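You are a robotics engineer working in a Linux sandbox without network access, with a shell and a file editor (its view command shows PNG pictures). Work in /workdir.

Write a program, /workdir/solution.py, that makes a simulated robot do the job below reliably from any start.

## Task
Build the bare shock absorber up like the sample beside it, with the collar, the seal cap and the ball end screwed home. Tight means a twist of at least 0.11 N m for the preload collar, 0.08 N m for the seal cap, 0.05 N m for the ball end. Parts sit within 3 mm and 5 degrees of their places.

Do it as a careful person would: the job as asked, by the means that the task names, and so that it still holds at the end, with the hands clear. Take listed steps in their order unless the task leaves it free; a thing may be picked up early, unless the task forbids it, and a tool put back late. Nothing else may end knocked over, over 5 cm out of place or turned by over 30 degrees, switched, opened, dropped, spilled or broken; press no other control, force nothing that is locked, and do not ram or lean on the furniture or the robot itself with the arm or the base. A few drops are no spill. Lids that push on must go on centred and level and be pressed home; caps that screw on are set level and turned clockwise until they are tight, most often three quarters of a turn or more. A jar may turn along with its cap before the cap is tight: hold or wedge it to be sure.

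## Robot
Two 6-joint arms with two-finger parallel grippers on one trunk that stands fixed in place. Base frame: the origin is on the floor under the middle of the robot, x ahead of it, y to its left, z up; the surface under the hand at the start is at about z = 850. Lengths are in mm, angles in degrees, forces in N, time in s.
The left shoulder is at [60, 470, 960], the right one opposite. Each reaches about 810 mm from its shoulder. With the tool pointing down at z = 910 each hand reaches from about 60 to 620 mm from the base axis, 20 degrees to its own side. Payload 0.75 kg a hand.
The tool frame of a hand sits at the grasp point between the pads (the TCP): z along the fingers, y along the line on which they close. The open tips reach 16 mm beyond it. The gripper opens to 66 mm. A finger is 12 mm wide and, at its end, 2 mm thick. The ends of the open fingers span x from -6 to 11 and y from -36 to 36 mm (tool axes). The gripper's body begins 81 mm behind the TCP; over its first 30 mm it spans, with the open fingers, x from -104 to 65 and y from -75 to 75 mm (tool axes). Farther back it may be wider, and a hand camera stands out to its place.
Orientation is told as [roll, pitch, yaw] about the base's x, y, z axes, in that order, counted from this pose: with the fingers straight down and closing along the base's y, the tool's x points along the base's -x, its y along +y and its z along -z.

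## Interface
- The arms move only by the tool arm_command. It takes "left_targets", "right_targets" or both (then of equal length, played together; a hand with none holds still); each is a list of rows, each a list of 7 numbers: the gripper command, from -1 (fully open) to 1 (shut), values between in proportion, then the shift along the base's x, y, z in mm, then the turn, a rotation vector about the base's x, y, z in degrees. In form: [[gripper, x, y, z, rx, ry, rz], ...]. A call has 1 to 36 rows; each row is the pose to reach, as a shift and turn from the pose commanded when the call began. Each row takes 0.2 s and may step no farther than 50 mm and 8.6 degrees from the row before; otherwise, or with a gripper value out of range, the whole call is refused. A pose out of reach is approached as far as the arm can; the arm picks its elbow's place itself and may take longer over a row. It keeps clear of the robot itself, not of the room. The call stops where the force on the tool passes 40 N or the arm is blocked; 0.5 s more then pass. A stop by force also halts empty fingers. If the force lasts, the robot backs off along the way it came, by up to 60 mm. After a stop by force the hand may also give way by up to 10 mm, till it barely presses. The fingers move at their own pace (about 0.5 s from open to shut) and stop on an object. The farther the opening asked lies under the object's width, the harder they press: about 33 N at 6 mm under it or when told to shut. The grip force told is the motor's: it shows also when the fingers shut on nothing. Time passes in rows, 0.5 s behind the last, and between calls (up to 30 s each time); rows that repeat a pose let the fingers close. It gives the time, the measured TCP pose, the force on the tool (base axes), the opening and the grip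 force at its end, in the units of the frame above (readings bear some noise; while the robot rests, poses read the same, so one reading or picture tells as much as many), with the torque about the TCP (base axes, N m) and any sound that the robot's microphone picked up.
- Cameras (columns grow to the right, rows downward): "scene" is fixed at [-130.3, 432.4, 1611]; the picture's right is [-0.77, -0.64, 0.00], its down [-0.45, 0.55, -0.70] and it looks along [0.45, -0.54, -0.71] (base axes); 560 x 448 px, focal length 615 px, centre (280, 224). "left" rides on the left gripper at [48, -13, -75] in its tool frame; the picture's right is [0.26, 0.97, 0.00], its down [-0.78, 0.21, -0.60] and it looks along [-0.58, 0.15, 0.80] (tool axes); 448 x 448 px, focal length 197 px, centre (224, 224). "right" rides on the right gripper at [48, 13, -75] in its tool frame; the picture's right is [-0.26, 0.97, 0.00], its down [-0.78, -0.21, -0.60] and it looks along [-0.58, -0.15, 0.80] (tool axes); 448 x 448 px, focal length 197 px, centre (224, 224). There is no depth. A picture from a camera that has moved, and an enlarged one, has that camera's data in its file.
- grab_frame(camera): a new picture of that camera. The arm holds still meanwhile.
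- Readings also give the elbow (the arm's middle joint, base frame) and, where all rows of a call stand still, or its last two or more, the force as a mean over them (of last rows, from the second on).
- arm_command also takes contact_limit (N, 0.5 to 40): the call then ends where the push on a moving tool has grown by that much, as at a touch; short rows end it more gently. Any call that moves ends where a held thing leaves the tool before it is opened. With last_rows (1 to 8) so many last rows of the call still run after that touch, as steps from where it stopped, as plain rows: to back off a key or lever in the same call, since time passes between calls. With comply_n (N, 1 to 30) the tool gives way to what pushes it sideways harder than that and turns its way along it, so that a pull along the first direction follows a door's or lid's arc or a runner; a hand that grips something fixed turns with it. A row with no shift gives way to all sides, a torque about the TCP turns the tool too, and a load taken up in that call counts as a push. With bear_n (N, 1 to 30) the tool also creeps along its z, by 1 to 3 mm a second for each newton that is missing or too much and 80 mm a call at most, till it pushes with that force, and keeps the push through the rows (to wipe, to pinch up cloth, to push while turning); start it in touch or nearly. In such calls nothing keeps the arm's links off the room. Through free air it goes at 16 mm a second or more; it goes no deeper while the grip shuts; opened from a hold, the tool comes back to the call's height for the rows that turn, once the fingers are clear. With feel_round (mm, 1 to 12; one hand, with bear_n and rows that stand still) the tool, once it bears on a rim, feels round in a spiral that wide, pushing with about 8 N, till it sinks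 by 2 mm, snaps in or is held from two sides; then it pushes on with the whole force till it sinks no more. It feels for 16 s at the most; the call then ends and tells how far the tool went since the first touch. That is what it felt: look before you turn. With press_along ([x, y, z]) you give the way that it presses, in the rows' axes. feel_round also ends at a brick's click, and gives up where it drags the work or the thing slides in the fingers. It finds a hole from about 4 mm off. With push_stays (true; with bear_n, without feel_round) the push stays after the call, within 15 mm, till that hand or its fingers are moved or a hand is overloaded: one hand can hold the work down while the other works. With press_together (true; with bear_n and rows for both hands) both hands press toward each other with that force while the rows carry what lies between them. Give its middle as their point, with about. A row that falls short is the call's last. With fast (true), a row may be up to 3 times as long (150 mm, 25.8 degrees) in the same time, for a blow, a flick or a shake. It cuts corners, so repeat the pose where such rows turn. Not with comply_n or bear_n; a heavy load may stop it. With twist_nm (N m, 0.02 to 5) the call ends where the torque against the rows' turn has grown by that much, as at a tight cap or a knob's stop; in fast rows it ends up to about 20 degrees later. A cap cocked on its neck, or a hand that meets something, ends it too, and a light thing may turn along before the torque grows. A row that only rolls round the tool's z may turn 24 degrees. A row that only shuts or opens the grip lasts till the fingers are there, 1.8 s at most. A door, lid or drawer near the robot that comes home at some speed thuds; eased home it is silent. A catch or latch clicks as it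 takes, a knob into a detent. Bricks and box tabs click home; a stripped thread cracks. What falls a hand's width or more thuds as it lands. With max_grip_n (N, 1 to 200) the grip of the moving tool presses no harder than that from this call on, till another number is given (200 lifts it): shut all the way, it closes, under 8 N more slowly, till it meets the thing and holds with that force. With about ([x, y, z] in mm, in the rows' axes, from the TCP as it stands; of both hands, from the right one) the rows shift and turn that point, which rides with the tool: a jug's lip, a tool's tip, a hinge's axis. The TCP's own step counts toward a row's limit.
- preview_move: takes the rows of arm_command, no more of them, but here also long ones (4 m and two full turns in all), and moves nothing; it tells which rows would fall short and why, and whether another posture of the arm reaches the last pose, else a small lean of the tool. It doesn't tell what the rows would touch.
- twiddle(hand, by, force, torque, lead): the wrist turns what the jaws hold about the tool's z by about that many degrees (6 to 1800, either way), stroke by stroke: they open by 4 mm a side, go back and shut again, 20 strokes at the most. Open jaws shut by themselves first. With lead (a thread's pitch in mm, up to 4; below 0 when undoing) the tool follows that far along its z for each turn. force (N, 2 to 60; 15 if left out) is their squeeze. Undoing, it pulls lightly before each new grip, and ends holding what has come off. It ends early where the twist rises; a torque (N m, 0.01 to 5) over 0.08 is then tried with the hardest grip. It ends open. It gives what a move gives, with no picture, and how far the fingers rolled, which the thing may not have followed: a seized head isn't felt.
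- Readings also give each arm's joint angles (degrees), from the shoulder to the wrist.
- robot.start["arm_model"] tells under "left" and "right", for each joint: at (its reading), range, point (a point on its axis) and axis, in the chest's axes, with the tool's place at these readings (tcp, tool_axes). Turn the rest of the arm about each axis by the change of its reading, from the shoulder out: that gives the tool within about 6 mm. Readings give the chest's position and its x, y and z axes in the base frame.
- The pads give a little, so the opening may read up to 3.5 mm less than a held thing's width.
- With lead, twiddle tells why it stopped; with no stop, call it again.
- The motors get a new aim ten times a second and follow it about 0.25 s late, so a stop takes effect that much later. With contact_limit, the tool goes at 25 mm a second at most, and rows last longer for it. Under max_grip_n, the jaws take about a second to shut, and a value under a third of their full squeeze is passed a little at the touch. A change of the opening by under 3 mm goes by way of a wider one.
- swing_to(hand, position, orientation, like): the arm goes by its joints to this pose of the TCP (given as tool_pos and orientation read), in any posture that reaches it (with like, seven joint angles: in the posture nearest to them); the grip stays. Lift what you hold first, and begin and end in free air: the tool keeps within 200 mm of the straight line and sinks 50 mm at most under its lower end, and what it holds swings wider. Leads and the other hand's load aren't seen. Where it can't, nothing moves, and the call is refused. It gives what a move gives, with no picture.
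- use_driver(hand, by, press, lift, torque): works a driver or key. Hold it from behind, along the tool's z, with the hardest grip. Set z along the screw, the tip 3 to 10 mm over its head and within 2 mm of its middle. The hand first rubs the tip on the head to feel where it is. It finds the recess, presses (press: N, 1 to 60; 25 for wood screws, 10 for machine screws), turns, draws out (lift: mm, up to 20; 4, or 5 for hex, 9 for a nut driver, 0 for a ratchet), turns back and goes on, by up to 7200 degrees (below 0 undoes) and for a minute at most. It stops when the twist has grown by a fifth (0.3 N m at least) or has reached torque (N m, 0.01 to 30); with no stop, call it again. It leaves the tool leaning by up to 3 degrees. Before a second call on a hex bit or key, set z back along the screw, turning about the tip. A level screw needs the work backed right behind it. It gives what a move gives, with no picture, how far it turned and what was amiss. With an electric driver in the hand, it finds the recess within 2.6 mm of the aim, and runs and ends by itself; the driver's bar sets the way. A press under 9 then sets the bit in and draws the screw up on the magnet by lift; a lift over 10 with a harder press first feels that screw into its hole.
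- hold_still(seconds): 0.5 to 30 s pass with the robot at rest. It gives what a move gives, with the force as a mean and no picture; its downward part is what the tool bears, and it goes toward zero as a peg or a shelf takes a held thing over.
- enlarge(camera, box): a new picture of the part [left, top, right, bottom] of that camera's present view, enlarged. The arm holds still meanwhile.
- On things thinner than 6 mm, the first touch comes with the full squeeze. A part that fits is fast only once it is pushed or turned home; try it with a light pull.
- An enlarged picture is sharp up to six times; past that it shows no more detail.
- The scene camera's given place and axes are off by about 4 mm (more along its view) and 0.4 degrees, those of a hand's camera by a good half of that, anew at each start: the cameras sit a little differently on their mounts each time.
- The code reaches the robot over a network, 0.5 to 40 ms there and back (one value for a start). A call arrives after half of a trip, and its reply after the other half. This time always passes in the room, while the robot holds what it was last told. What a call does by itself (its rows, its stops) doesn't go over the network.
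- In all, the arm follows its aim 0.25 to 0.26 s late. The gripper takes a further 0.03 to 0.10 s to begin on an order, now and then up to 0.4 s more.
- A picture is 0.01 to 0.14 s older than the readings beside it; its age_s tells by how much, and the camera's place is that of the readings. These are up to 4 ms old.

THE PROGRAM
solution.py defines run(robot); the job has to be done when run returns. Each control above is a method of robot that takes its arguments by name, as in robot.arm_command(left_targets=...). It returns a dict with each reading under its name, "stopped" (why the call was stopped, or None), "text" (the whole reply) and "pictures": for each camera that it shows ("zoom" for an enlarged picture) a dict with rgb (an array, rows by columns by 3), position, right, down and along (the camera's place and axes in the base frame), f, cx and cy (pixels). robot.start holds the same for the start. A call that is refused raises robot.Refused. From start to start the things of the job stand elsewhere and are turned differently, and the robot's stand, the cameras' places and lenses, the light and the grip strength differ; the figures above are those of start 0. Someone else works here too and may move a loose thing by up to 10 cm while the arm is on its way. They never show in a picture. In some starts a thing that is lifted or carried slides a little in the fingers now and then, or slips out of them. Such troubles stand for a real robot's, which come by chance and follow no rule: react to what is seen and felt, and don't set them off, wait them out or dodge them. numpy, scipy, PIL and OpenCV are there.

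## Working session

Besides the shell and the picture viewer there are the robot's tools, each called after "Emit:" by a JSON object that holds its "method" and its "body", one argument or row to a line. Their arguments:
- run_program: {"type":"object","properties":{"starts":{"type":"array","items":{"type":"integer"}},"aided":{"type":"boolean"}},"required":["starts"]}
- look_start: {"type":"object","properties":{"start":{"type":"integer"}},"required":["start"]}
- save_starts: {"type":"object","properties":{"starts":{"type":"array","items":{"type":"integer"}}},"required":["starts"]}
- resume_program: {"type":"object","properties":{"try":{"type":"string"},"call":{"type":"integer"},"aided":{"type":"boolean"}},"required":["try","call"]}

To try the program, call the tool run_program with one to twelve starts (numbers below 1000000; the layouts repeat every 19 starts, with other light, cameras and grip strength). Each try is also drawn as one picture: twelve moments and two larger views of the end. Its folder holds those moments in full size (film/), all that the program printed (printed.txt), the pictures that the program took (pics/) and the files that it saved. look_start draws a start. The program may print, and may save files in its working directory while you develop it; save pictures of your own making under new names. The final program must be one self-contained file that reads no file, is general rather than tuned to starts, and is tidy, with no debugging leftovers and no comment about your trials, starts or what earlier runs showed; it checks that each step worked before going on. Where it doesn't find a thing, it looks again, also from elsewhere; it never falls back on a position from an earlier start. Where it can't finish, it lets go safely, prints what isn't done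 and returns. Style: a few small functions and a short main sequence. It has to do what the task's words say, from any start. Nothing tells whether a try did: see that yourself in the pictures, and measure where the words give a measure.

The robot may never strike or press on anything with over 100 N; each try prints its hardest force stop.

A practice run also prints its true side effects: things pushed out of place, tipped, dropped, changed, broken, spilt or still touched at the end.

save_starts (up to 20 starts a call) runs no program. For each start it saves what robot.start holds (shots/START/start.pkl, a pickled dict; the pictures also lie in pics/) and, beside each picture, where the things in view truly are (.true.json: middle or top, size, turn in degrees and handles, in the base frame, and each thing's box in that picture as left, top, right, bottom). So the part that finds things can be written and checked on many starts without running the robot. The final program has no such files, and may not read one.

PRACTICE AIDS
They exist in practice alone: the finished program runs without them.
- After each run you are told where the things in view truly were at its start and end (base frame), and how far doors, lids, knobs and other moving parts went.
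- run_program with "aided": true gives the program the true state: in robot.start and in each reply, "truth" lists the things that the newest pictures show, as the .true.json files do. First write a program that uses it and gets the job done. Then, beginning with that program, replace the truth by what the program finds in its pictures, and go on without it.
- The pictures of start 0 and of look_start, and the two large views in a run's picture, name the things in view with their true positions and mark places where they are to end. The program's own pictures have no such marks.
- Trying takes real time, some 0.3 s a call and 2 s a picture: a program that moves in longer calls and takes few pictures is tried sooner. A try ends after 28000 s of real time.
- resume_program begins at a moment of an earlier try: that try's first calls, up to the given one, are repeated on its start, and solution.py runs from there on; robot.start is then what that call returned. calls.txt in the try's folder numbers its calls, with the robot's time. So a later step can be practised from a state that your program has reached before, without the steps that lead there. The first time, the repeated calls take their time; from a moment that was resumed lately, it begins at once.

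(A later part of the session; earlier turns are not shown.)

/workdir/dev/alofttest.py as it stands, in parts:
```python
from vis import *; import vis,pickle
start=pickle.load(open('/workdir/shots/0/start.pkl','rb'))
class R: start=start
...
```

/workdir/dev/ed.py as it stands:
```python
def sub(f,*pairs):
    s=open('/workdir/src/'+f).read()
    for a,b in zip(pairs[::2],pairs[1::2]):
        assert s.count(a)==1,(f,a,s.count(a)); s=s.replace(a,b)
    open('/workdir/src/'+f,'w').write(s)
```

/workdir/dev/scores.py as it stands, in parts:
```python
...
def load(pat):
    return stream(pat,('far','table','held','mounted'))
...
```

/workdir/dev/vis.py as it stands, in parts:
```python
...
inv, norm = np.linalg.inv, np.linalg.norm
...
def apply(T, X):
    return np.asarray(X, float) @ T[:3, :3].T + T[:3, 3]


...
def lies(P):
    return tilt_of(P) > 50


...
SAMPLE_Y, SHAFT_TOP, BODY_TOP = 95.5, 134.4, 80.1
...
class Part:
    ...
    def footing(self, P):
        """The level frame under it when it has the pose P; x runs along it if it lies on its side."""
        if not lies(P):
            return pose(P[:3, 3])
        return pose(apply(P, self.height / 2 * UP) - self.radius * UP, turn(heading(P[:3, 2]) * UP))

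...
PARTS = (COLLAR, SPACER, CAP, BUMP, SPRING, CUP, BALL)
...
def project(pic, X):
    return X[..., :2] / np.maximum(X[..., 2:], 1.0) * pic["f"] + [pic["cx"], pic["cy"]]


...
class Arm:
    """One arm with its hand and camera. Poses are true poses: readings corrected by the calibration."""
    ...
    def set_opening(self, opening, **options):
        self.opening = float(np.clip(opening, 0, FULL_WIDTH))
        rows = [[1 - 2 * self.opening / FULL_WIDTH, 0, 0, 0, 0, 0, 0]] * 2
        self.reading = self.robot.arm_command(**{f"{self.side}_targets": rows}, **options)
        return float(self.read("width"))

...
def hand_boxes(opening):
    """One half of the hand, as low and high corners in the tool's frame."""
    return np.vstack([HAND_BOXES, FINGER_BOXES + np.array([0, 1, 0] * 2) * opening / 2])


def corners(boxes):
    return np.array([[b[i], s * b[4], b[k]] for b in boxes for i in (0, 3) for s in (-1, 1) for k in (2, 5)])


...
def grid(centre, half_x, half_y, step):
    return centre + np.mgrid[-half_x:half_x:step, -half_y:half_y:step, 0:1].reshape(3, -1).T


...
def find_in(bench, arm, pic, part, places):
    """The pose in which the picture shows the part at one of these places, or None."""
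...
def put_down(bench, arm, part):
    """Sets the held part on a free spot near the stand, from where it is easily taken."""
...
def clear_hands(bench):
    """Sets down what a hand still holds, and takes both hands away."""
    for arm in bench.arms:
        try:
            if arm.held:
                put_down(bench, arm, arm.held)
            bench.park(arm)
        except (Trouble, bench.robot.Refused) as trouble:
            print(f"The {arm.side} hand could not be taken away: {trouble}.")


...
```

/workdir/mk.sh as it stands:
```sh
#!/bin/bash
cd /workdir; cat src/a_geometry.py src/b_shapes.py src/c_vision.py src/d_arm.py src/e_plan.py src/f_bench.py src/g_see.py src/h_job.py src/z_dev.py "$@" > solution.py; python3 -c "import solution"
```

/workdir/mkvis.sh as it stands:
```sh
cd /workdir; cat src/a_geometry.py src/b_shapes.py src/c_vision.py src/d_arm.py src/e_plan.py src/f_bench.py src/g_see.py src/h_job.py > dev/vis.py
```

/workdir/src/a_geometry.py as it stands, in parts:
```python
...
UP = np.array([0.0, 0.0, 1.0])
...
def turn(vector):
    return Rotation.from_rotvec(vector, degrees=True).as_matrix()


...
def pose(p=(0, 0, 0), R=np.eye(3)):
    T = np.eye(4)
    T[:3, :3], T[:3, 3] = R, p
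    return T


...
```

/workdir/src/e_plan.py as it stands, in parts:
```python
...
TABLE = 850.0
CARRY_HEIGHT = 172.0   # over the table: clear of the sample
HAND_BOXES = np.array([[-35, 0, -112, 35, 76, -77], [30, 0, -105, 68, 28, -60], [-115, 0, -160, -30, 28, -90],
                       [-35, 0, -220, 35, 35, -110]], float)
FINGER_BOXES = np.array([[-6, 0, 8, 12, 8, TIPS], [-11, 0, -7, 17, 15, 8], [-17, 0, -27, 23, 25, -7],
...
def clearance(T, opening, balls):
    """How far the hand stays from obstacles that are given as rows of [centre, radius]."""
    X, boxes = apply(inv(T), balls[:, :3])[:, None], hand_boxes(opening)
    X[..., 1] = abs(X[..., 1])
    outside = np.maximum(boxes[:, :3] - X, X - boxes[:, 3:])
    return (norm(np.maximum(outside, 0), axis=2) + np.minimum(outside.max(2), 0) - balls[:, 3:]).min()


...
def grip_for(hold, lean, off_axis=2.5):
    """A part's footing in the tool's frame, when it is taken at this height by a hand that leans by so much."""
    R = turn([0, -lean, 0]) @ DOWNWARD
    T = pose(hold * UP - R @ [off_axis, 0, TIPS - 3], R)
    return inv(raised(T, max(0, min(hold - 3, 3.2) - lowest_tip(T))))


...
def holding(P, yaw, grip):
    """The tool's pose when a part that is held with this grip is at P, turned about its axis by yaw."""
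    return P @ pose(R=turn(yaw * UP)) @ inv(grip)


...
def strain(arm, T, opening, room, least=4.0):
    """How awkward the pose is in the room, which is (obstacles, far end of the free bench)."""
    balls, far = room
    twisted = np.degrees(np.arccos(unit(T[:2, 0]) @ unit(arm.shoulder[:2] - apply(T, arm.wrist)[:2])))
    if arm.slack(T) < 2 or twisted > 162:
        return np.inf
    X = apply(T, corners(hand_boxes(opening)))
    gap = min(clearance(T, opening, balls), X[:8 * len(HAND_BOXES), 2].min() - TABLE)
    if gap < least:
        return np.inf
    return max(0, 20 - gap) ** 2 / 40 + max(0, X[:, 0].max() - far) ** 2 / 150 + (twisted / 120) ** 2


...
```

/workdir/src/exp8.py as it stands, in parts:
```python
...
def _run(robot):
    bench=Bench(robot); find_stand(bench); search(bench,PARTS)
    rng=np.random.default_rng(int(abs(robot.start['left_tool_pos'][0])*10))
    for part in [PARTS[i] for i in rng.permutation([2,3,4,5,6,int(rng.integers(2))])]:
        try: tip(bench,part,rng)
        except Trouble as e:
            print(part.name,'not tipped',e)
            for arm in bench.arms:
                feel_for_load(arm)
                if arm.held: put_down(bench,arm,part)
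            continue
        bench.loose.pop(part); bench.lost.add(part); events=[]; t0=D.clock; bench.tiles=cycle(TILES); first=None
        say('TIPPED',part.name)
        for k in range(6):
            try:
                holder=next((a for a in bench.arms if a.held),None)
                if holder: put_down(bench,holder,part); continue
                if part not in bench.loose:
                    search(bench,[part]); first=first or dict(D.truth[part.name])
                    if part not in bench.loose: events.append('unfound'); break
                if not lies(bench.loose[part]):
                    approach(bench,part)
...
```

Emit:
{"method": "run_program", "body": {
  "starts": [4010]
}}

```text
start 4010: the program ran to its end; ended at 36 s after 702 calls; force stops 0; side effects: none; picture: runs/035_start4010/film.png
truly, at the start (base frame, mm): bump stop middle [261.0, -11.0, 855.0], turned 86.0 degrees; spacer ring middle [408.0, 206.0, 854.0], turned -52.0 degrees; shock spring middle [387.0, 80.0, 882.0], turned -138.0 degrees; spring cup middle [405.0, 414.0, 856.0], turned 103.0 degrees; preload collar middle [446.0, 13.0, 854.0], turned 142.0 degrees; seal cap middle [267.0, 276.0, 856.0], turned -91.0 degrees; ball end middle [311.0, 53.0, 864.0], turned -110.0 degrees; steering wheel middle [516.0, 306.0, 1002.0], turned to 0.0 degrees (shut 0.0, open 35.0); steering trim knob middle [557.0, 318.0, 1043.0], turned to -0.0 degrees (shut -90.0, open 90.0); truing lever middle [576.0, 53.0, 1005.0], turned to -0.0 degrees (shut 0.0, open 28.0); transmitter power switch middle [557.0, 367.0, 1042.0], slid to 0.0 (shut 0.0, open 8.0); yellow-ringed spare front wheel middle [510.0, 200.0, 867.0], turned -90.0 degrees; radio transmitter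 middle [560.0, 332.0, 966.0], turned -90.0 degrees; truer switch middle [544.0, 104.0, 890.0], slid to 0.0 (shut 0.0, open 12.0); truer arbor middle [583.0, 30.0, 920.0], turned to -0.0 degrees (shut 0.0, open 360.0); sanding block middle [540.0, -165.0, 865.0], turned 0.0 degrees
truly, at the end (base frame, mm): bump stop middle [261.0, -11.0, 855.0], turned 86.0 degrees; spacer ring middle [408.0, 206.0, 854.0], turned -52.0 degrees; shock spring middle [387.0, 80.0, 882.0], turned -138.0 degrees; spring cup middle [405.0, 414.0, 856.0], turned 103.0 degrees; preload collar middle [446.0, 13.0, 854.0], turned 142.0 degrees; seal cap middle [267.0, 276.0, 856.0], turned -91.0 degrees; ball end middle [311.0, 53.0, 864.0], turned -110.0 degrees; transmitter power switch middle [557.0, 367.0, 1042.0], slid to 0.0 (shut 0.0, open 8.0); steering wheel middle [516.0, 306.0, 1002.0], turned to 0.0 degrees (shut 0.0, open 35.0); steering trim knob middle [557.0, 318.0, 1043.0], turned to -0.0 degrees (shut -90.0, open 90.0); radio transmitter middle [560.0, 332.0, 966.0], turned -90.0 degrees; pack C connector middle [506.0, 739.0, 879.0], turned to -0.0 degrees (shut 0.0, open 40.0)
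truly, parts that move: steering wheel turns from 0 (shut) to 35 (open) degrees: 0 at the start, 0 to 0 on the way, 0 at the end; steering trim knob turns from -90 (shut) to 90 (open) degrees: -0 at the start, -0 to -0 on the way, -0 at the end; truing lever turns from 0 (shut) to 28 (open) degrees: -0 at the start, -0 to -0 on the way, -0 at the end; transmitter power switch slides from 0 (shut) to 8 (open) mm: 0 at the start, 0 to 0 on the way, 0 at the end; truer switch slides from 0 (shut) to 12 (open) mm: 0 at the start, 0 to 0 on the way, 0 at the end; truer arbor turns from 0 (shut) to 360 (open) degrees: -0 at the start, -0 to -0 on the way, -0 at the end; pack C connector turns from 0 (shut) to 40 (open) degrees: -0 at the start, -0 to -0 on the way, -0 at the end
```

```bash
cd /workdir; bash mkvis.sh; cd dev; cat > prev.py <<'E'
from vis import *; import pickle,collections,re
out=pickle.load(open('/workdir/runs/035_start4010/prev.pkl','rb'))
start=pickle.load(open('/workdir/shots/0/start.pkl','rb'))
class R: start=start
arms={s:Arm(R,s) for s in('left','right')}
print(collections.Counter(re.sub(r'[\d.]+','N',o[-1])[:150] for o in out).most_common(8))
rows=[]
for side,T,lean,yaw,m,n,text in out:
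    bad="robot's body" in text or 'itself' in text
    X=apply(T,corners(hand_boxes(40))); w=apply(T,arms[side].wrist); k=X[:,0].argmin()
    rows.append((bad,X[k,0],abs(X[k,1]),X[k,2],w[0],abs(w[1]),lean,T[0,3],abs(T[1,3]),norm((X-arms[side].shoulder)[:,:2],axis=1).min(),norm((w-arms[side].shoulder)[:2])))
A=np.array(rows,float); np.set_printoptions(suppress=True,precision=0,linewidth=200)
print(A[:,0].sum()); B=A[A[:,0]==1]; print(B[np.argsort(-B[:,1])][:40])
G=A[A[:,0]==0]; print(G[np.argsort(G[:,1])][:20])
E
python prev.py
```

```text
[('every row is in reach', 595), ("right hand would fall short: row N (row N: the arm would meet the robot's body; short by N mm and N degrees; no clear posture reaches the last pose fr", 14), ("right hand would fall short: row N, N (row N: the arm would meet the robot's body; short by N mm and N degrees; no clear posture reaches the last pose", 10), ('right hand would fall short: row N, N, N, N, N, N, N, N, N, N, N (row N: joint N at its end (N is at the shoulder); short by N mm and N degrees; anoth', 10), ('left hand would fall short: row N, N, N, N, N, N, N, N, N, N, N, N (row N: joint N at its end (N is at the shoulder); short by N mm and N degrees; ano', 8), ("left hand would fall short: row N, N (row N: the arm would meet the robot's body; short by N mm and N degrees; no clear posture reaches the last pose ", 7), ('right hand would fall short: row N, N, N, N, N, N, N, N (row N: joint N at its end (N is at the shoulder); short by N mm and N degrees; another postur', 7), ('left hand would fall short: row N, N, N, N, N, N, N (row N: joint N at its end (N is at the shoulder); short by N mm and N degrees; another posture of', 6)]
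41.0
[[   1.  169.  451.  862.  319.  432.  -40.  197.  471.  110.  262.]
 [   1.  146.  539.  955.  257.  532.  -24.  195.  481.   88.  207.]
 [   1.  128.  422.  955.  229.  407.  -16.  198.  453.   83.  180.]
 [   1.  126.  521.  977.  203.  502.   -8.  205.  474.   72.  147.]
 [   1.  125.  400.  954.  239.  338.   40.  184.  454.   84.  223.]
 [   1.  124.  392.  949.  219.  481.  -40.  195.  355.   79.  159.]
 [   1.  120.  395.  957.  226.  335.   32.  187.  433.   82.  214.]
 [   1.  113.  441.  935.  184.  482.   40.  204.  355.   61.  124.]
 [   1.  111.  384.  976.  184.  388.    0.  184.  388.   67.  149.]
 [   1.  110.  524.  949.  168.  576.   32.  220.  485.   71.  152.]
 [   1.  107.  517.  992.  157.  501.   48.  231.  372.   66.  102.]
 [   1.  104.  458.  976.  177.  465.    0.  177.  465.   45.  117.]
 [   1.  103.  368.  935.  160.  309.   40.  214.  425.   83.  190.]
 [   1.  103.  441.  977.  182.  445.   -8.  189.  472.   50.  125.]
 [   1.  101.  404. 1002.  254.  408.   24.  174.  391.   78.  203.]
 [   1.   98.  422. 1074.  144.  448.   16.  198.  435.   54.   87.]
 [   1.   98.  419.  955.  187.  468.  -16.  175.  414.   55.  127.]
 [   1.   95.  458.  967.  156.  457.    8.  181.  469.   37.   97.]
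 [   1.   94.  542. 1041.  146.  531.   32.  210.  447.   36.  106.]
 [   1.   91.  491.  967.  152.  490.    8.  177.  478.   37.   94.]
 [   1.   89.  470.  961.  155.  509.   24.  193.  437.   29.  103.]
 [   1.   88.  331.  931.  162.  296.  -40.  171.  424.   72.  202.]
 [   1.   88.  551.  920.  149.  612.   48.  191.  470.   50.  168.]
 [   1.   88.  539. 1031.  176.  461.    0.  176.  461.   41.  117.]
 [   1.   85.  558.  992.  135.  543.   48.  210.  415.   31.  104.]
 [   1.   82.  483.  970.  175.  480.  -24.  252.  453.   26.  116.]
 [   1.   79.  451.  971.  143.  494.   16.  179.  452.   27.   86.]
 [   1.   77.  343.  949.  135.  291.   32.  188.  382.   82.  194.]
 [   1.   74.  386.  949.  133.  437.   32.  183.  344.   26.   80.]
 [   1.   71.  519. 1031.  177.  467.    0.  177.  467.   51.  117.]
 [   1.   71.  448. 1060.  121.  430.   24.  197.  459.   24.   73.]
 [   1.   68.  401.  949.  121.  457.   32.  181.  370.   10.   63.]
 [   1.   68.  530.  993.  151.  469.  -16.  186.  426.   40.   91.]
 [   1.   61.  429. 1060.  103.  396.   24.  184.  398.   41.   86.]
 [   1.   45.  326.  970.  129.  366.  -24.  189.  420.   48.  125.]
 [   1.   35.  388. 1041.   83.  365.   32.  185.  392.   34.  108.]
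 [   1.   33.  494.  970.  121.  462.  -24.  185.  413.    8.   61.]
 [   1.   33.  366.  993.  135.  380.  -16.  186.  403.   43.  117.]
 [   1.   29.  321.  917.   88.  355.  -40.  164.  459.   16.  118.]
 [   1.   11.  318. 1018.   61.  300.   40.  180.  348.   82.  170.]]
[[   0.  -11.  338.  944.   68.  320.  -32.  173.  333.   74.  150.]
 [   0.   -7.  113. 1018.   35.  146.   40.  163.  139.  250.  325.]
 [   0.   -6.   83.  944.   74.   69.  -32.  178.   88.  470.  539.]
 [   0.    6.   80.  917.   74.   82.  -40.  189.  139.  283.  388.]
 [   0.    7.  203.  917.   73.  184.  -40.  200.  201.  209.  287.]
 [   0.    9.  379. 1018.   62.  384.   40.  165.  307.   36.   87.]
 [   0.   11.   57.  993.  113.   72.  -16.  168.   64.  326.  402.]
 [   0.   11.  348.  970.  102.  328.  -24.  183.  336.   76.  148.]
 [   0.   13.   19.  917.   81.   27.  -40.  203.   12.  404.  497.]
 [   0.   15.  399.  944.   96.  408.  -32.  199.  383.   19.   71.]
 [   0.   18.   18.  917.   82.    6.  -40.  210.    3.  401.  476.]
 [   0.   20.  129.  970.  109.  156.  -24.  176.  202.  218.  318.]
 [   0.   20.  227.  970.  113.  227.  -24.  191.  252.  171.  248.]
 [   0.   20.  370.  917.   87.  354.  -40.  188.  275.   56.  119.]
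 [   0.   23.  352.  992.   62.  318.   48.  211.  321.   86.  152.]
 [   0.   24.   95.  993.  123.   65.  -16.  169.   35.  441.  539.]
 [   0.   27.  184. 1041.   78.  198.   32.  174.  153.  221.  272.]
 [   0.   28.  308. 1041.   70.  275.   32.  175.  281.  120.  195.]
 [   0.   28.   34. 1014.  138.   55.   -8.  166.   54.  343.  422.]
 [   0.   29.  204.  970.  122.  200.  -24.  198.  172.  214.  277.]]
```

```bash
cd /workdir/dev; cat >> prev.py <<'E'
print('joint end',collections.Counter((n==36) for side,T,lean,yaw,m,n,text in out if 'at its end' in text))
print([(m,n,lean,round(yaw),T[:2,3].round().tolist(),text[:130]) for side,T,lean,yaw,m,n,text in out if 'at its end' in text and n<36])
for th in (80,90,100,115,130): print(th,'bad missed',(B[:,9]>th).sum(),'good excluded',(G[:,9]<th).sum(),'of',len(G))
T=holding(pose([220,312,850],turn(157*UP)),0,grip_for(9.7,-32)); X=apply(T,corners(hand_boxes(35))); print(norm((X-arms['left'].shoulder)[:,:2],axis=1).min())
T=holding(pose([220,312,850],turn(-23*UP)),0,grip_for(9.7,-32)); X=apply(T,corners(hand_boxes(35))); print(norm((X-arms['left'].shoulder)[:,:2],axis=1).min())
E
python prev.py | tail -9
```

```text
joint end Counter({False: 48, True: 13})
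[(24, 30, np.int64(24), 140, [214.0, 94.0], 'left hand would fall short: row 19, 20, 21, 22, 23, 24, 25, 26, 27, 28, 29, 30 (row 19: joint 6 at its end (1 is at the shoulder);'), (23, 29, np.int64(-8), 136, [261.0, 4.0], 'left hand would fall short: row 18, 19, 20, 21, 22, 23, 24, 25, 26, 27, 28, 29 (row 18: joint 6 at its end (1 is at the shoulder);'), (28, 34, np.int64(8), 164, [281.0, 128.0], 'left hand would fall short: row 25, 26, 27, 28, 29, 30, 31, 32, 33, 34 (row 25: joint 6 at its end (1 is at the shoulder); short b'), (26, 32, np.int64(-8), 154, [180.0, 311.0], 'left hand would fall short: row 22, 23, 24, 25, 26, 27, 28, 29, 30, 31, 32 (row 22: joint 6 at its end (1 is at the shoulder); sho'), (29, 35, np.int64(16), 168, [213.0, 121.0], 'left hand would fall short: row 27, 28, 29, 30, 31, 32, 33, 34, 35 (row 27: joint 6 at its end (1 is at the shoulder); short by 2.'), (22, 28, np.int64(0), 131, [205.0, 22.0], 'left hand would fall short: row 17, 18, 19, 20, 21, 22, 23, 24, 25, 26, 27, 28 (row 17: joint 6 at its end (1 is at the shoulder);'), (28, 34, np.int64(8), 166, [239.0, 229.0], 'left hand would fall short: row 26, 27, 28, 29, 30, 31, 32, 33, 34 (row 26: joint 6 at its end (1 is at the shoulder); short by 3.'), (23, 29, np.int64(-24), 134, [175.0, 105.0], 'left hand would fall short: row 18, 19, 20, 21, 22, 23, 24, 25, 26, 27, 28, 29 (row 18: joint 6 at its end (1 is at the shoulder);'), (24, 30, np.int64(-16), 138, [168.0, -43.0], 'left hand would fall short: row 19, 20, 21, 22, 23, 24, 25, 26, 27, 28, 29, 30 (row 19: joint 6 at its end (1 is at the shoulder);'), (29, 35, np.int64(-16), 173, [278.0, 302.0], 'left hand would fall short: row 28, 29, 30, 31, 32, 33, 34, 35 (row 28: joint 6 at its end (1 is at the shoulder); short by 2.0 mm'), (29, 35, np.int64(8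), 170, [228.0, -35.0], 'left hand would fall short: row 27, 28, 29, 30, 31, 32, 33, 34, 35 (row 27: joint 6 at its end (1 is at the shoulder); short by 4.'), (29, 35, np.int64(8), 172, [257.0, 207.0], 'left hand would fall short: row 28, 29, 30, 31, 32, 33, 34, 35 (row 28: joint 6 at its end (1 is at the shoulder); short by 3.0 mm'), (29, 35, np.int64(-16), 171, [215.0, 39.0], 'left hand would fall short: row 28, 29, 30, 31, 32, 33, 34, 35 (row 28: joint 6 at its end (1 is at the shoulder); short by 3.0 mm'), (24, 30, np.int64(-8), 139, [226.0, -29.0], 'left hand would fall short: row 19, 20, 21, 22, 23, 24, 25, 26, 27, 28, 29, 30 (row 19: joint 6 at its end (1 is at the shoulder);'), (26, 32, np.int64(-24), 152, [275.0, 201.0], 'left hand would fall short: row 22, 23, 24, 25, 26, 27, 28, 29, 30, 31, 32 (row 22: joint 6 at its end (1 is at the shoulder); sho'), (23, 29, np.int64(-40), 132, [260.0, -56.0], 'left hand would fall short: row 18, 19, 20, 21, 22, 23, 24, 25, 26, 27, 28, 29 (row 18: joint 6 at its end (1 is at the shoulder);'), (29, 35, np.int64(16), 173, [272.0, 283.0], 'left hand would fall short: row 28, 29, 30, 31, 32, 33, 34, 35 (row 28: joint 6 at its end (1 is at the shoulder); short by 2.0 mm'), (27, 33, np.int64(-8), 157, [206.0, 240.0], 'left hand would fall short: row 24, 25, 26, 27, 28, 29, 30, 31, 32, 33 (row 24: joint 6 at its end (1 is at the shoulder); short b'), (28, 34, np.int64(-32), 166, [199.0, 383.0], 'left hand would fall short: row 26, 27, 28, 29, 30, 31, 32, 33, 34 (row 26: joint 6 at its end (1 is at the shoulder); short by 2.'), (27, 33, np.int64(-24), 157, [209.0, 315.0], 'left hand would fall short: row 24, 25, 26, 27, 28, 29, 30, 31, 32, 33 (row 24: joint 6 at its end (1 is at the shoulder); short b'), (24, 30, np.int64(-16), 142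, [275.0, -27.0], 'left hand would fall short: row 19, 20, 21, 22, 23, 24, 25, 26, 27, 28, 29, 30 (row 19: joint 6 at its end (1 is at the shoulder);'), (28, 34, np.int64(0), 166, [168.0, 331.0], 'left hand would fall short: row 26, 27, 28, 29, 30, 31, 32, 33, 34 (row 26: joint 6 at its end (1 is at the shoulder); short by 2.'), (24, 30, np.int64(24), -141, [244.0, -70.0], 'right hand would fall short: row 19, 20, 21, 22, 23, 24, 25, 26, 27, 28, 29, 30 (row 19: joint 6 at its end (1 is at the shoulder)'), (27, 33, np.int64(16), -157, [202.0, -55.0], 'right hand would fall short: row 24, 25, 26, 27, 28, 29, 30, 31, 32, 33 (row 24: joint 6 at its end (1 is at the shoulder); short '), (23, 29, np.int64(-8), -137, [268.0, -3.0], 'right hand would fall short: row 18, 19, 20, 21, 22, 23, 24, 25, 26, 27, 28, 29 (row 18: joint 6 at its end (1 is at the shoulder)'), (29, 35, np.int64(24), -173, [181.0, -201.0], 'right hand would fall short: row 28, 29, 30, 31, 32, 33, 34, 35 (row 28: joint 6 at its end (1 is at the shoulder); short by 3.0 m'), (25, 31, np.int64(8), -149, [221.0, -112.0], 'right hand would fall short: row 21, 22, 23, 24, 25, 26, 27, 28, 29, 30, 31 (row 21: joint 6 at its end (1 is at the shoulder); sh'), (27, 33, np.int64(40), -159, [267.0, -92.0], 'right hand would fall short: row 24, 25, 26, 27, 28, 29, 30, 31, 32, 33 (row 24: joint 6 at its end (1 is at the shoulder); short '), (26, 32, np.int64(-16), -151, [281.0, -207.0], 'right hand would fall short: row 22, 23, 24, 25, 26, 27, 28, 29, 30, 31, 32 (row 22: joint 6 at its end (1 is at the shoulder); sh'), (27, 33, np.int64(0), -161, [235.0, 67.0], 'right hand would fall short: row 24, 25, 26, 27, 28, 29, 30, 31, 32, 33 (row 24: joint 6 at its end (1 is at the shoulder); short '), (25, 31, np.int64(0), -148, [275.0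, -198.0], 'right hand would fall short: row 21, 22, 23, 24, 25, 26, 27, 28, 29, 30, 31 (row 21: joint 6 at its end (1 is at the shoulder); sh'), (29, 35, np.int64(-16), -168, [248.0, -257.0], 'right hand would fall short: row 27, 28, 29, 30, 31, 32, 33, 34, 35 (row 27: joint 6 at its end (1 is at the shoulder); short by 3'), (26, 32, np.int64(-24), -153, [273.0, -184.0], 'right hand would fall short: row 22, 23, 24, 25, 26, 27, 28, 29, 30, 31, 32 (row 22: joint 6 at its end (1 is at the shoulder); sh'), (22, 28, np.int64(-8), -127, [177.0, -3.0], 'right hand would fall short: row 17, 18, 19, 20, 21, 22, 23, 24, 25, 26, 27, 28 (row 17: joint 6 at its end (1 is at the shoulder)'), (25, 31, np.int64(-24), -146, [272.0, -39.0], 'right hand would fall short: row 21, 22, 23, 24, 25, 26, 27, 28, 29, 30, 31 (row 21: joint 6 at its end (1 is at the shoulder); sh'), (27, 33, np.int64(24), -156, [223.0, -186.0], 'right hand would fall short: row 23, 24, 25, 26, 27, 28, 29, 30, 31, 32, 33 (row 23: joint 6 at its end (1 is at the shoulder); sh'), (25, 31, np.int64(-24), -145, [208.0, -172.0], 'right hand would fall short: row 21, 22, 23, 24, 25, 26, 27, 28, 29, 30, 31 (row 21: joint 6 at its end (1 is at the shoulder); sh'), (29, 35, np.int64(-16), -172, [168.0, -64.0], 'right hand would fall short: row 28, 29, 30, 31, 32, 33, 34, 35 (row 28: joint 6 at its end (1 is at the shoulder); short by 3.0 m'), (22, 28, np.int64(-24), -129, [179.0, 43.0], 'right hand would fall short: row 17, 18, 19, 20, 21, 22, 23, 24, 25, 26, 27, 28 (row 17: joint 6 at its end (1 is at the shoulder)'), (29, 35, np.int64(-16), -173, [232.0, -373.0], 'right hand would fall short: row 28, 29, 30, 31, 32, 33, 34, 35 (row 28: joint 6 at its end (1 is at the shoulder); short by 2.0 m'), (28, 34, np.int64(16), -162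, [270.0, -198.0], 'right hand would fall short: row 25, 26, 27, 28, 29, 30, 31, 32, 33, 34 (row 25: joint 6 at its end (1 is at the shoulder); short '), (28, 34, np.int64(-32), -166, [234.0, 20.0], 'right hand would fall short: row 26, 27, 28, 29, 30, 31, 32, 33, 34 (row 26: joint 6 at its end (1 is at the shoulder); short by 4'), (29, 35, np.int64(48), -172, [280.0, -32.0], 'right hand would fall short: row 27, 28, 29, 30, 31, 32, 33, 34, 35 (row 27: joint 5 at its end (1 is at the shoulder); short by 5'), (24, 30, np.int64(-16), -141, [257.0, 88.0], 'right hand would fall short: row 19, 20, 21, 22, 23, 24, 25, 26, 27, 28, 29, 30 (row 19: joint 6 at its end (1 is at the shoulder)'), (25, 31, np.int64(-32), -146, [239.0, 78.0], 'right hand would fall short: row 21, 22, 23, 24, 25, 26, 27, 28, 29, 30, 31 (row 21: joint 6 at its end (1 is at the shoulder); sh'), (25, 31, np.int64(0), -148, [184.0, -59.0], 'right hand would fall short: row 21, 22, 23, 24, 25, 26, 27, 28, 29, 30, 31 (row 21: joint 6 at its end (1 is at the shoulder); sh'), (27, 33, np.int64(-24), -160, [198.0, -172.0], 'right hand would fall short: row 24, 25, 26, 27, 28, 29, 30, 31, 32, 33 (row 24: joint 6 at its end (1 is at the shoulder); short '), (26, 32, np.int64(16), -151, [182.0, -88.0], 'right hand would fall short: row 22, 23, 24, 25, 26, 27, 28, 29, 30, 31, 32 (row 22: joint 6 at its end (1 is at the shoulder); sh')]
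80 bad missed 8 good excluded 26 of 659
90 bad missed 1 good excluded 41 of 659
100 bad missed 1 good excluded 60 of 659
115 bad missed 0 good excluded 90 of 659
130 bad missed 0 good excluded 123 of 659
57.470731996463925
200.98137970329313
```

```bash
cd /workdir/dev; cat > /tmp/p.py <<'E'
import pickle,glob,numpy as np
np.set_printoptions(suppress=True,precision=0,linewidth=200)
k=0;tot=0
for f in sorted(glob.glob('/workdir/runs/0[23]*_start*/plays.pkl')):
    for p in pickle.load(open(f,'rb')):
        d=p['want']-p['before']; tot+=1
        yaw=np.array([p['J'][5,0]*d[0],p['J'][5,5]*d[5]]).sum()
        if abs(yaw)>175:
            k+=1
            if k<25: print(f[14:27],p['side'],p['n'],round(yaw),'miss',p['q']-p['want'])
print(k,tot)
E
python /tmp/p.py; grep -h "at its end" ../runs/0[23]*/log.txt | cut -c1-260 | head -20
```

```text
022_start216/ right 32 176 miss [ 0. -1.  0.  0. -0.  0.]
022_start216/ right 34 -176 miss [ 0.  0. -0.  0.  0. -0.]
022_start217/ right 33 -188 miss [-0. -1. -0. -0. -1. -0.]
022_start217/ left 39 -217 miss [-0.  0.  0.  1. -1.  0.]
022_start223/ left 32 200 miss [-1. -1. -0.  0.  0. -0.]
022_start223/ left 33 188 miss [-0. -0. -1.  0. -1. -0.]
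022_start226/ right 32 177 miss [-0.  0. -1.  0.  0. -0.]
022_start226/ right 34 -178 miss [-0.  1. -1. -0.  1. -0.]
022_start226/ right 45 -221 miss [ 0.  0. -1.  0.  1. -0.]
023_start234/ left 38 -209 miss [ 0. -0. -0. -0.  0. -0.]
023_start237/ left 39 -211 miss [ 0. -0.  0.  0.  0.  0.]
024_start216/ right 32 176 miss [ 0. -1.  1. -0. -0. -0.]
024_start216/ right 34 -176 miss [ 0. -0.  0.  0.  0.  0.]
024_start216/ right 32 177 miss [ 0. -1.  0. -0. -1.  0.]
024_start216/ right 33 -176 miss [-0.  0. -0. -0.  0.  0.]
024_start223/ left 33 189 miss [-1. -1. -0. -0. -0. -1.]
024_start223/ right 32 178 miss [ 0.  1. -1. -0. -0. -0.]
024_start223/ right 34 -179 miss [-0. -0.  0.  0.  0.  0.]
024_start302/ right 33 178 miss [-0.  1. -1.  0. -0. -1.]
024_start302/ right 34 -179 miss [-0. -0.  0.  0.  1. -0.]
024_start302/ right 36 -177 miss [ 0. -0.  0. -0. -1. -0.]
024_start302/ right 45 -222 miss [-0.  0.  1. -0. -0. -0.]
024_start311/ right 32 177 miss [ 0. -0.  0.  0.  0.  0.]
024_start311/ right 34 -176 miss [-0. -0.  0. -0. -0.  0.]
76 18531
```

```bash
cd /workdir; cat > /tmp/e.py <<'E'
import sys; sys.path.insert(0,'/workdir/dev')
from ed import sub
sub('e_plan.py',
'''    gap = min(clearance(T, opening, balls), X[:8 * len(HAND_BOXES), 2].min() - TABLE)
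''','''    gap = min(clearance(T, opening, balls), X[:8 * len(HAND_BOXES), 2].min() - TABLE,
              norm((X - arm.shoulder)[:, :2], axis=1).min() - ARM_FOOT)
''',
'''CARRY_HEIGHT = 172.0   # over the table: clear of the sample
''','''CARRY_HEIGHT = 172.0   # over the table: clear of the sample
ARM_FOOT = 90.0        # radius of the column under a shoulder
''')
sub('exp8.py',
'''                if arm.held: put_down(bench,arm,part)
            continue''','''                if arm.held:
                    try: put_down(bench,arm,part)
                    except Trouble: arm.set_opening(50); arm.held=None
            if part in bench.loose: continue''',
'[2,3,4,5,6,int(rng.integers(2))]','[2,3,4,6]','for k in range(6):','for k in range(8):')
E
python /tmp/e.py; ./mk.sh src/exp8.py; bash mkvis.sh; cd dev; cat > w3.py <<'E'
from vis import *; import vis,pickle,glob,time
class FakeArm:
    def __init__(s,d): s.d=d; s.pic=dict(d['pic'])
    def camera(s): return s.d['tool']@s.d['lens']
    def look(s,*a,**k): return s.pic
class B: lost=set(PARTS)
vis.recognise=lambda arm,part,P: L.append(part.footing(P)[:2,3].round().tolist()+[bool(lies(P))])
for f in sorted(glob.glob('/workdir/runs/034_start*/s*.pkl')):
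    d=pickle.load(open(f,'rb')); part=next(p for p in PARTS if p.name==d['tag'][5:]); t=d['truth'][part.name]
    if t['tilt']<80 or t['tilt']>100: continue
    arm=FakeArm(d); u,v=project(arm.pic,apply(inv(arm.camera()),t['centre'])); inview=30<u<418 and 30<v<418
    places=grid(d['centre']*[1,1,0]+[0,0,850],170,170,1.0); x,y,_=apply(inv(d['stand']),places).T; places=places[(abs(x)>32)|(abs(y-SAMPLE_Y/2)>95)]
    L=[]; t0=time.time(); find_in(B,arm,arm.pic,part,places)
    hit=any(l[2] and norm(np.array(l[:2])-t['centre'][:2])<22 for l in L)
    if inview or any(l[2] for l in L): print(f[-13:-4],part.name,t['centre'],'inview',inview,'HIT' if hit else '---',L,'%.1fs'%(time.time()-t0),flush=True)
E
timeout 560 python w3.py
```

```text
4000/s028 ball end [270.0, 119.0, 855.0] inview False --- [[489.0, -56.0, False], [500.0, 35.0, True], [503.0, 40.0, True]] 11.0s
4000/s031 ball end [270.0, 119.0, 855.0] inview False --- [[279.0, 116.0, False], [279.0, 116.0, False], [490.0, 168.0, True]] 11.0s
4000/s035 ball end [270.0, 119.0, 855.0] inview True HIT [[315.0, -35.0, False], [272.0, 113.0, True], [271.0, 114.0, True]] 21.6s
4000/s127 bump stop [270.0, -45.0, 856.0] inview True --- [] 6.2s
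4000/s129 bump stop [270.0, -45.0, 856.0] inview True HIT [[272.0, -55.0, True], [272.0, -55.0, True]] 6.6s
4000/s151 shock spring [414.0, 133.0, 13.0] inview True --- [] 16.3s
4000/s152 shock spring [414.0, 133.0, 13.0] inview True --- [] 14.9s
4000/s153 shock spring [414.0, 133.0, 13.0] inview True --- [] 18.6s
4000/s154 shock spring [414.0, 133.0, 13.0] inview True --- [] 18.0s
4000/s155 shock spring [414.0, 133.0, 13.0] inview True --- [] 15.8s
4000/s156 shock spring [414.0, 133.0, 13.0] inview True --- [] 18.0s
4000/s157 shock spring [414.0, 133.0, 13.0] inview True --- [] 17.3s
4000/s158 shock spring [414.0, 133.0, 13.0] inview True --- [] 17.5s
4000/s159 shock spring [414.0, 133.0, 13.0] inview True --- [] 17.5s
4000/s160 shock spring [414.0, 133.0, 13.0] inview True --- [] 15.5s
4000/s161 shock spring [414.0, 133.0, 13.0] inview True --- [] 15.5s
4000/s162 shock spring [414.0, 133.0, 13.0] inview True --- [] 14.9s
4000/s164 shock spring [414.0, 133.0, 13.0] inview True --- [] 16.3s
4001/s047 seal cap [216.0, 318.0, 860.0] inview False --- [[391.0, -263.0, True], [392.0, -263.0, True]] 7.5s
4001/s053 seal cap [216.0, 318.0, 860.0] inview True HIT [[221.0, 310.0, True], [221.0, 309.0, True]] 6.9s
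4001/s057 seal cap [216.0, 318.0, 860.0] inview True --- [[277.0, 182.0, True], [273.0, 187.0, True]] 7.5s
4001/s063 seal cap [216.0, 318.0, 860.0] inview True HIT [[281.0, 181.0, True], [222.0, 310.0, True]] 7.8s
4001/s068 seal cap [216.0, 318.0, 860.0] inview True HIT [[275.0, 191.0, True], [222.0, 310.0, True]] 7.8s
4001/s072 seal cap [216.0, 318.0, 860.0] inview True HIT [[222.0, 310.0, True]] 7.4s
4001/s077 seal cap [216.0, 318.0, 860.0] inview True HIT [[277.0, 187.0, True], [222.0, 310.0, True]] 7.8s
4001/s082 seal cap [216.0, 318.0, 860.0] inview True --- [[277.0, 188.0, True], [273.0, 192.0, True]] 7.6s
4001/s086 seal cap [216.0, 318.0, 860.0] inview True HIT [[222.0, 310.0, True]] 7.3s
4001/s091 seal cap [216.0, 318.0, 860.0] inview True HIT [[222.0, 310.0, True], [280.0, 187.0, True]] 7.3s
4002/s028 bump stop [327.0, -28.0, 856.0] inview True HIT [[327.0, -29.0, True], [328.0, -28.0, True]] 5.9s
4002/s031 bump stop [327.0, -28.0, 856.0] inview True HIT [[328.0, -29.0, False], [327.0, -29.0, True], [327.0, -29.0, True]] 5.8s
4002/s057 ball end [357.0, 39.0, 855.0] inview True HIT [[363.0, 47.0, False], [357.0, 42.0, True], [356.0, 43.0, True]] 11.9s
4002/s063 ball end [357.0, 39.0, 855.0] inview True HIT [[351.0, 40.0, False], [351.0, 40.0, False], [356.0, 41.0, True], [356.0, 42.0, True]] 22.3s
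4002/s088 shock spring [374.0, -31.0, 863.0] inview True --- [] 18.8s
```

```bash
cd /workdir/dev; sed -e "s/if t\['tilt'\]<80 or t\['tilt'\]>100: continue/if t['tilt']<80 or t['tilt']>100 or part is not SPRING or t['centre'][2]<800: continue/" -e "s/^    places=grid/    if not inview: continue\n    places=grid/" w3.py > w4.py; timeout 500 python w4.py
```

```text
4002/s088 shock spring [374.0, -31.0, 863.0] inview True --- [] 21.5s
4002/s091 shock spring [374.0, -31.0, 863.0] inview True HIT [[375.0, -32.0, True], [375.0, -32.0, True]] 23.9s
4003/s056 shock spring [458.0, 402.0, 863.0] inview True --- [] 23.6s
4003/s060 shock spring [458.0, 402.0, 863.0] inview True HIT [[442.0, 413.0, True], [443.0, 413.0, True]] 25.3s
4004/s024 shock spring [387.0, -226.0, 863.0] inview True HIT [[388.0, -230.0, True], [386.0, -226.0, True]] 27.0s
4004/s027 shock spring [387.0, -226.0, 863.0] inview True HIT [[390.0, -230.0, True], [387.0, -227.0, True]] 24.0s
4004/s032 shock spring [387.0, -226.0, 863.0] inview True HIT [[388.0, -229.0, True], [387.0, -225.0, True]] 25.7s
```

```bash
cd /workdir; ./mk.sh src/exp8.py; tail -32 solution.py | head -20; grep -n "ARM_FOOT\|bench.tried\|in_the_open\|bluer" solution.py | cut -c1-170
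```

```text
def _run(robot):
    bench=Bench(robot); find_stand(bench); search(bench,PARTS)
    rng=np.random.default_rng(int(abs(robot.start['left_tool_pos'][0])*10))
    for part in [PARTS[i] for i in rng.permutation([2,3,4,6])]:
        try: tip(bench,part,rng)
        except Trouble as e:
            print(part.name,'not tipped',e)
            for arm in bench.arms:
                feel_for_load(arm)
                if arm.held:
                    try: put_down(bench,arm,part)
                    except Trouble: arm.set_opening(50); arm.held=None
            if part in bench.loose: continue
        bench.loose.pop(part); bench.lost.add(part); events=[]; t0=D.clock; bench.tiles=cycle(TILES); first=None
        say('TIPPED',part.name)
        for k in range(8):
            try:
                holder=next((a for a in bench.arms if a.held),None)
                if holder: put_down(bench,holder,part); continue
                if part not in bench.loose:
329:        bluer = (b - r > -0.6) & (b - r > cv2.blur(b - r, (15, 15)) + 0.15)   # thin wire blends with its ground
331:                 "green": (red < -0.05) & (blue < 0.1), "blue": ((red < 0.1) & (blue > 0.05) | bluer) & (light < -0.3),
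704:ARM_FOOT = 90.0        # radius of the column under a shoulder
803:              norm((X - arm.shoulder)[:, :2], axis=1).min() - ARM_FOOT)
970:def in_the_open(pic, camera, part, P):
982:                  if cost < 0.6 and (rests is standing or in_the_open(pic, camera, part, P)))
1088:            cost += 3 * (not arm.sightings) + 20 * (bench.tried[part, arm, hand[2, 0].round(2)] // 2)
1114:    bench.tried[part, arm, hand[2, 0].round(2)] += 1
```

```bash
cd /workdir; sed -i 's/        bench.loose.pop(part); bench.lost/        bench.loose.pop(part,None); bench.lost/' src/exp8.py; ./mk.sh src/exp8.py; echo ok
```

```text
ok
```

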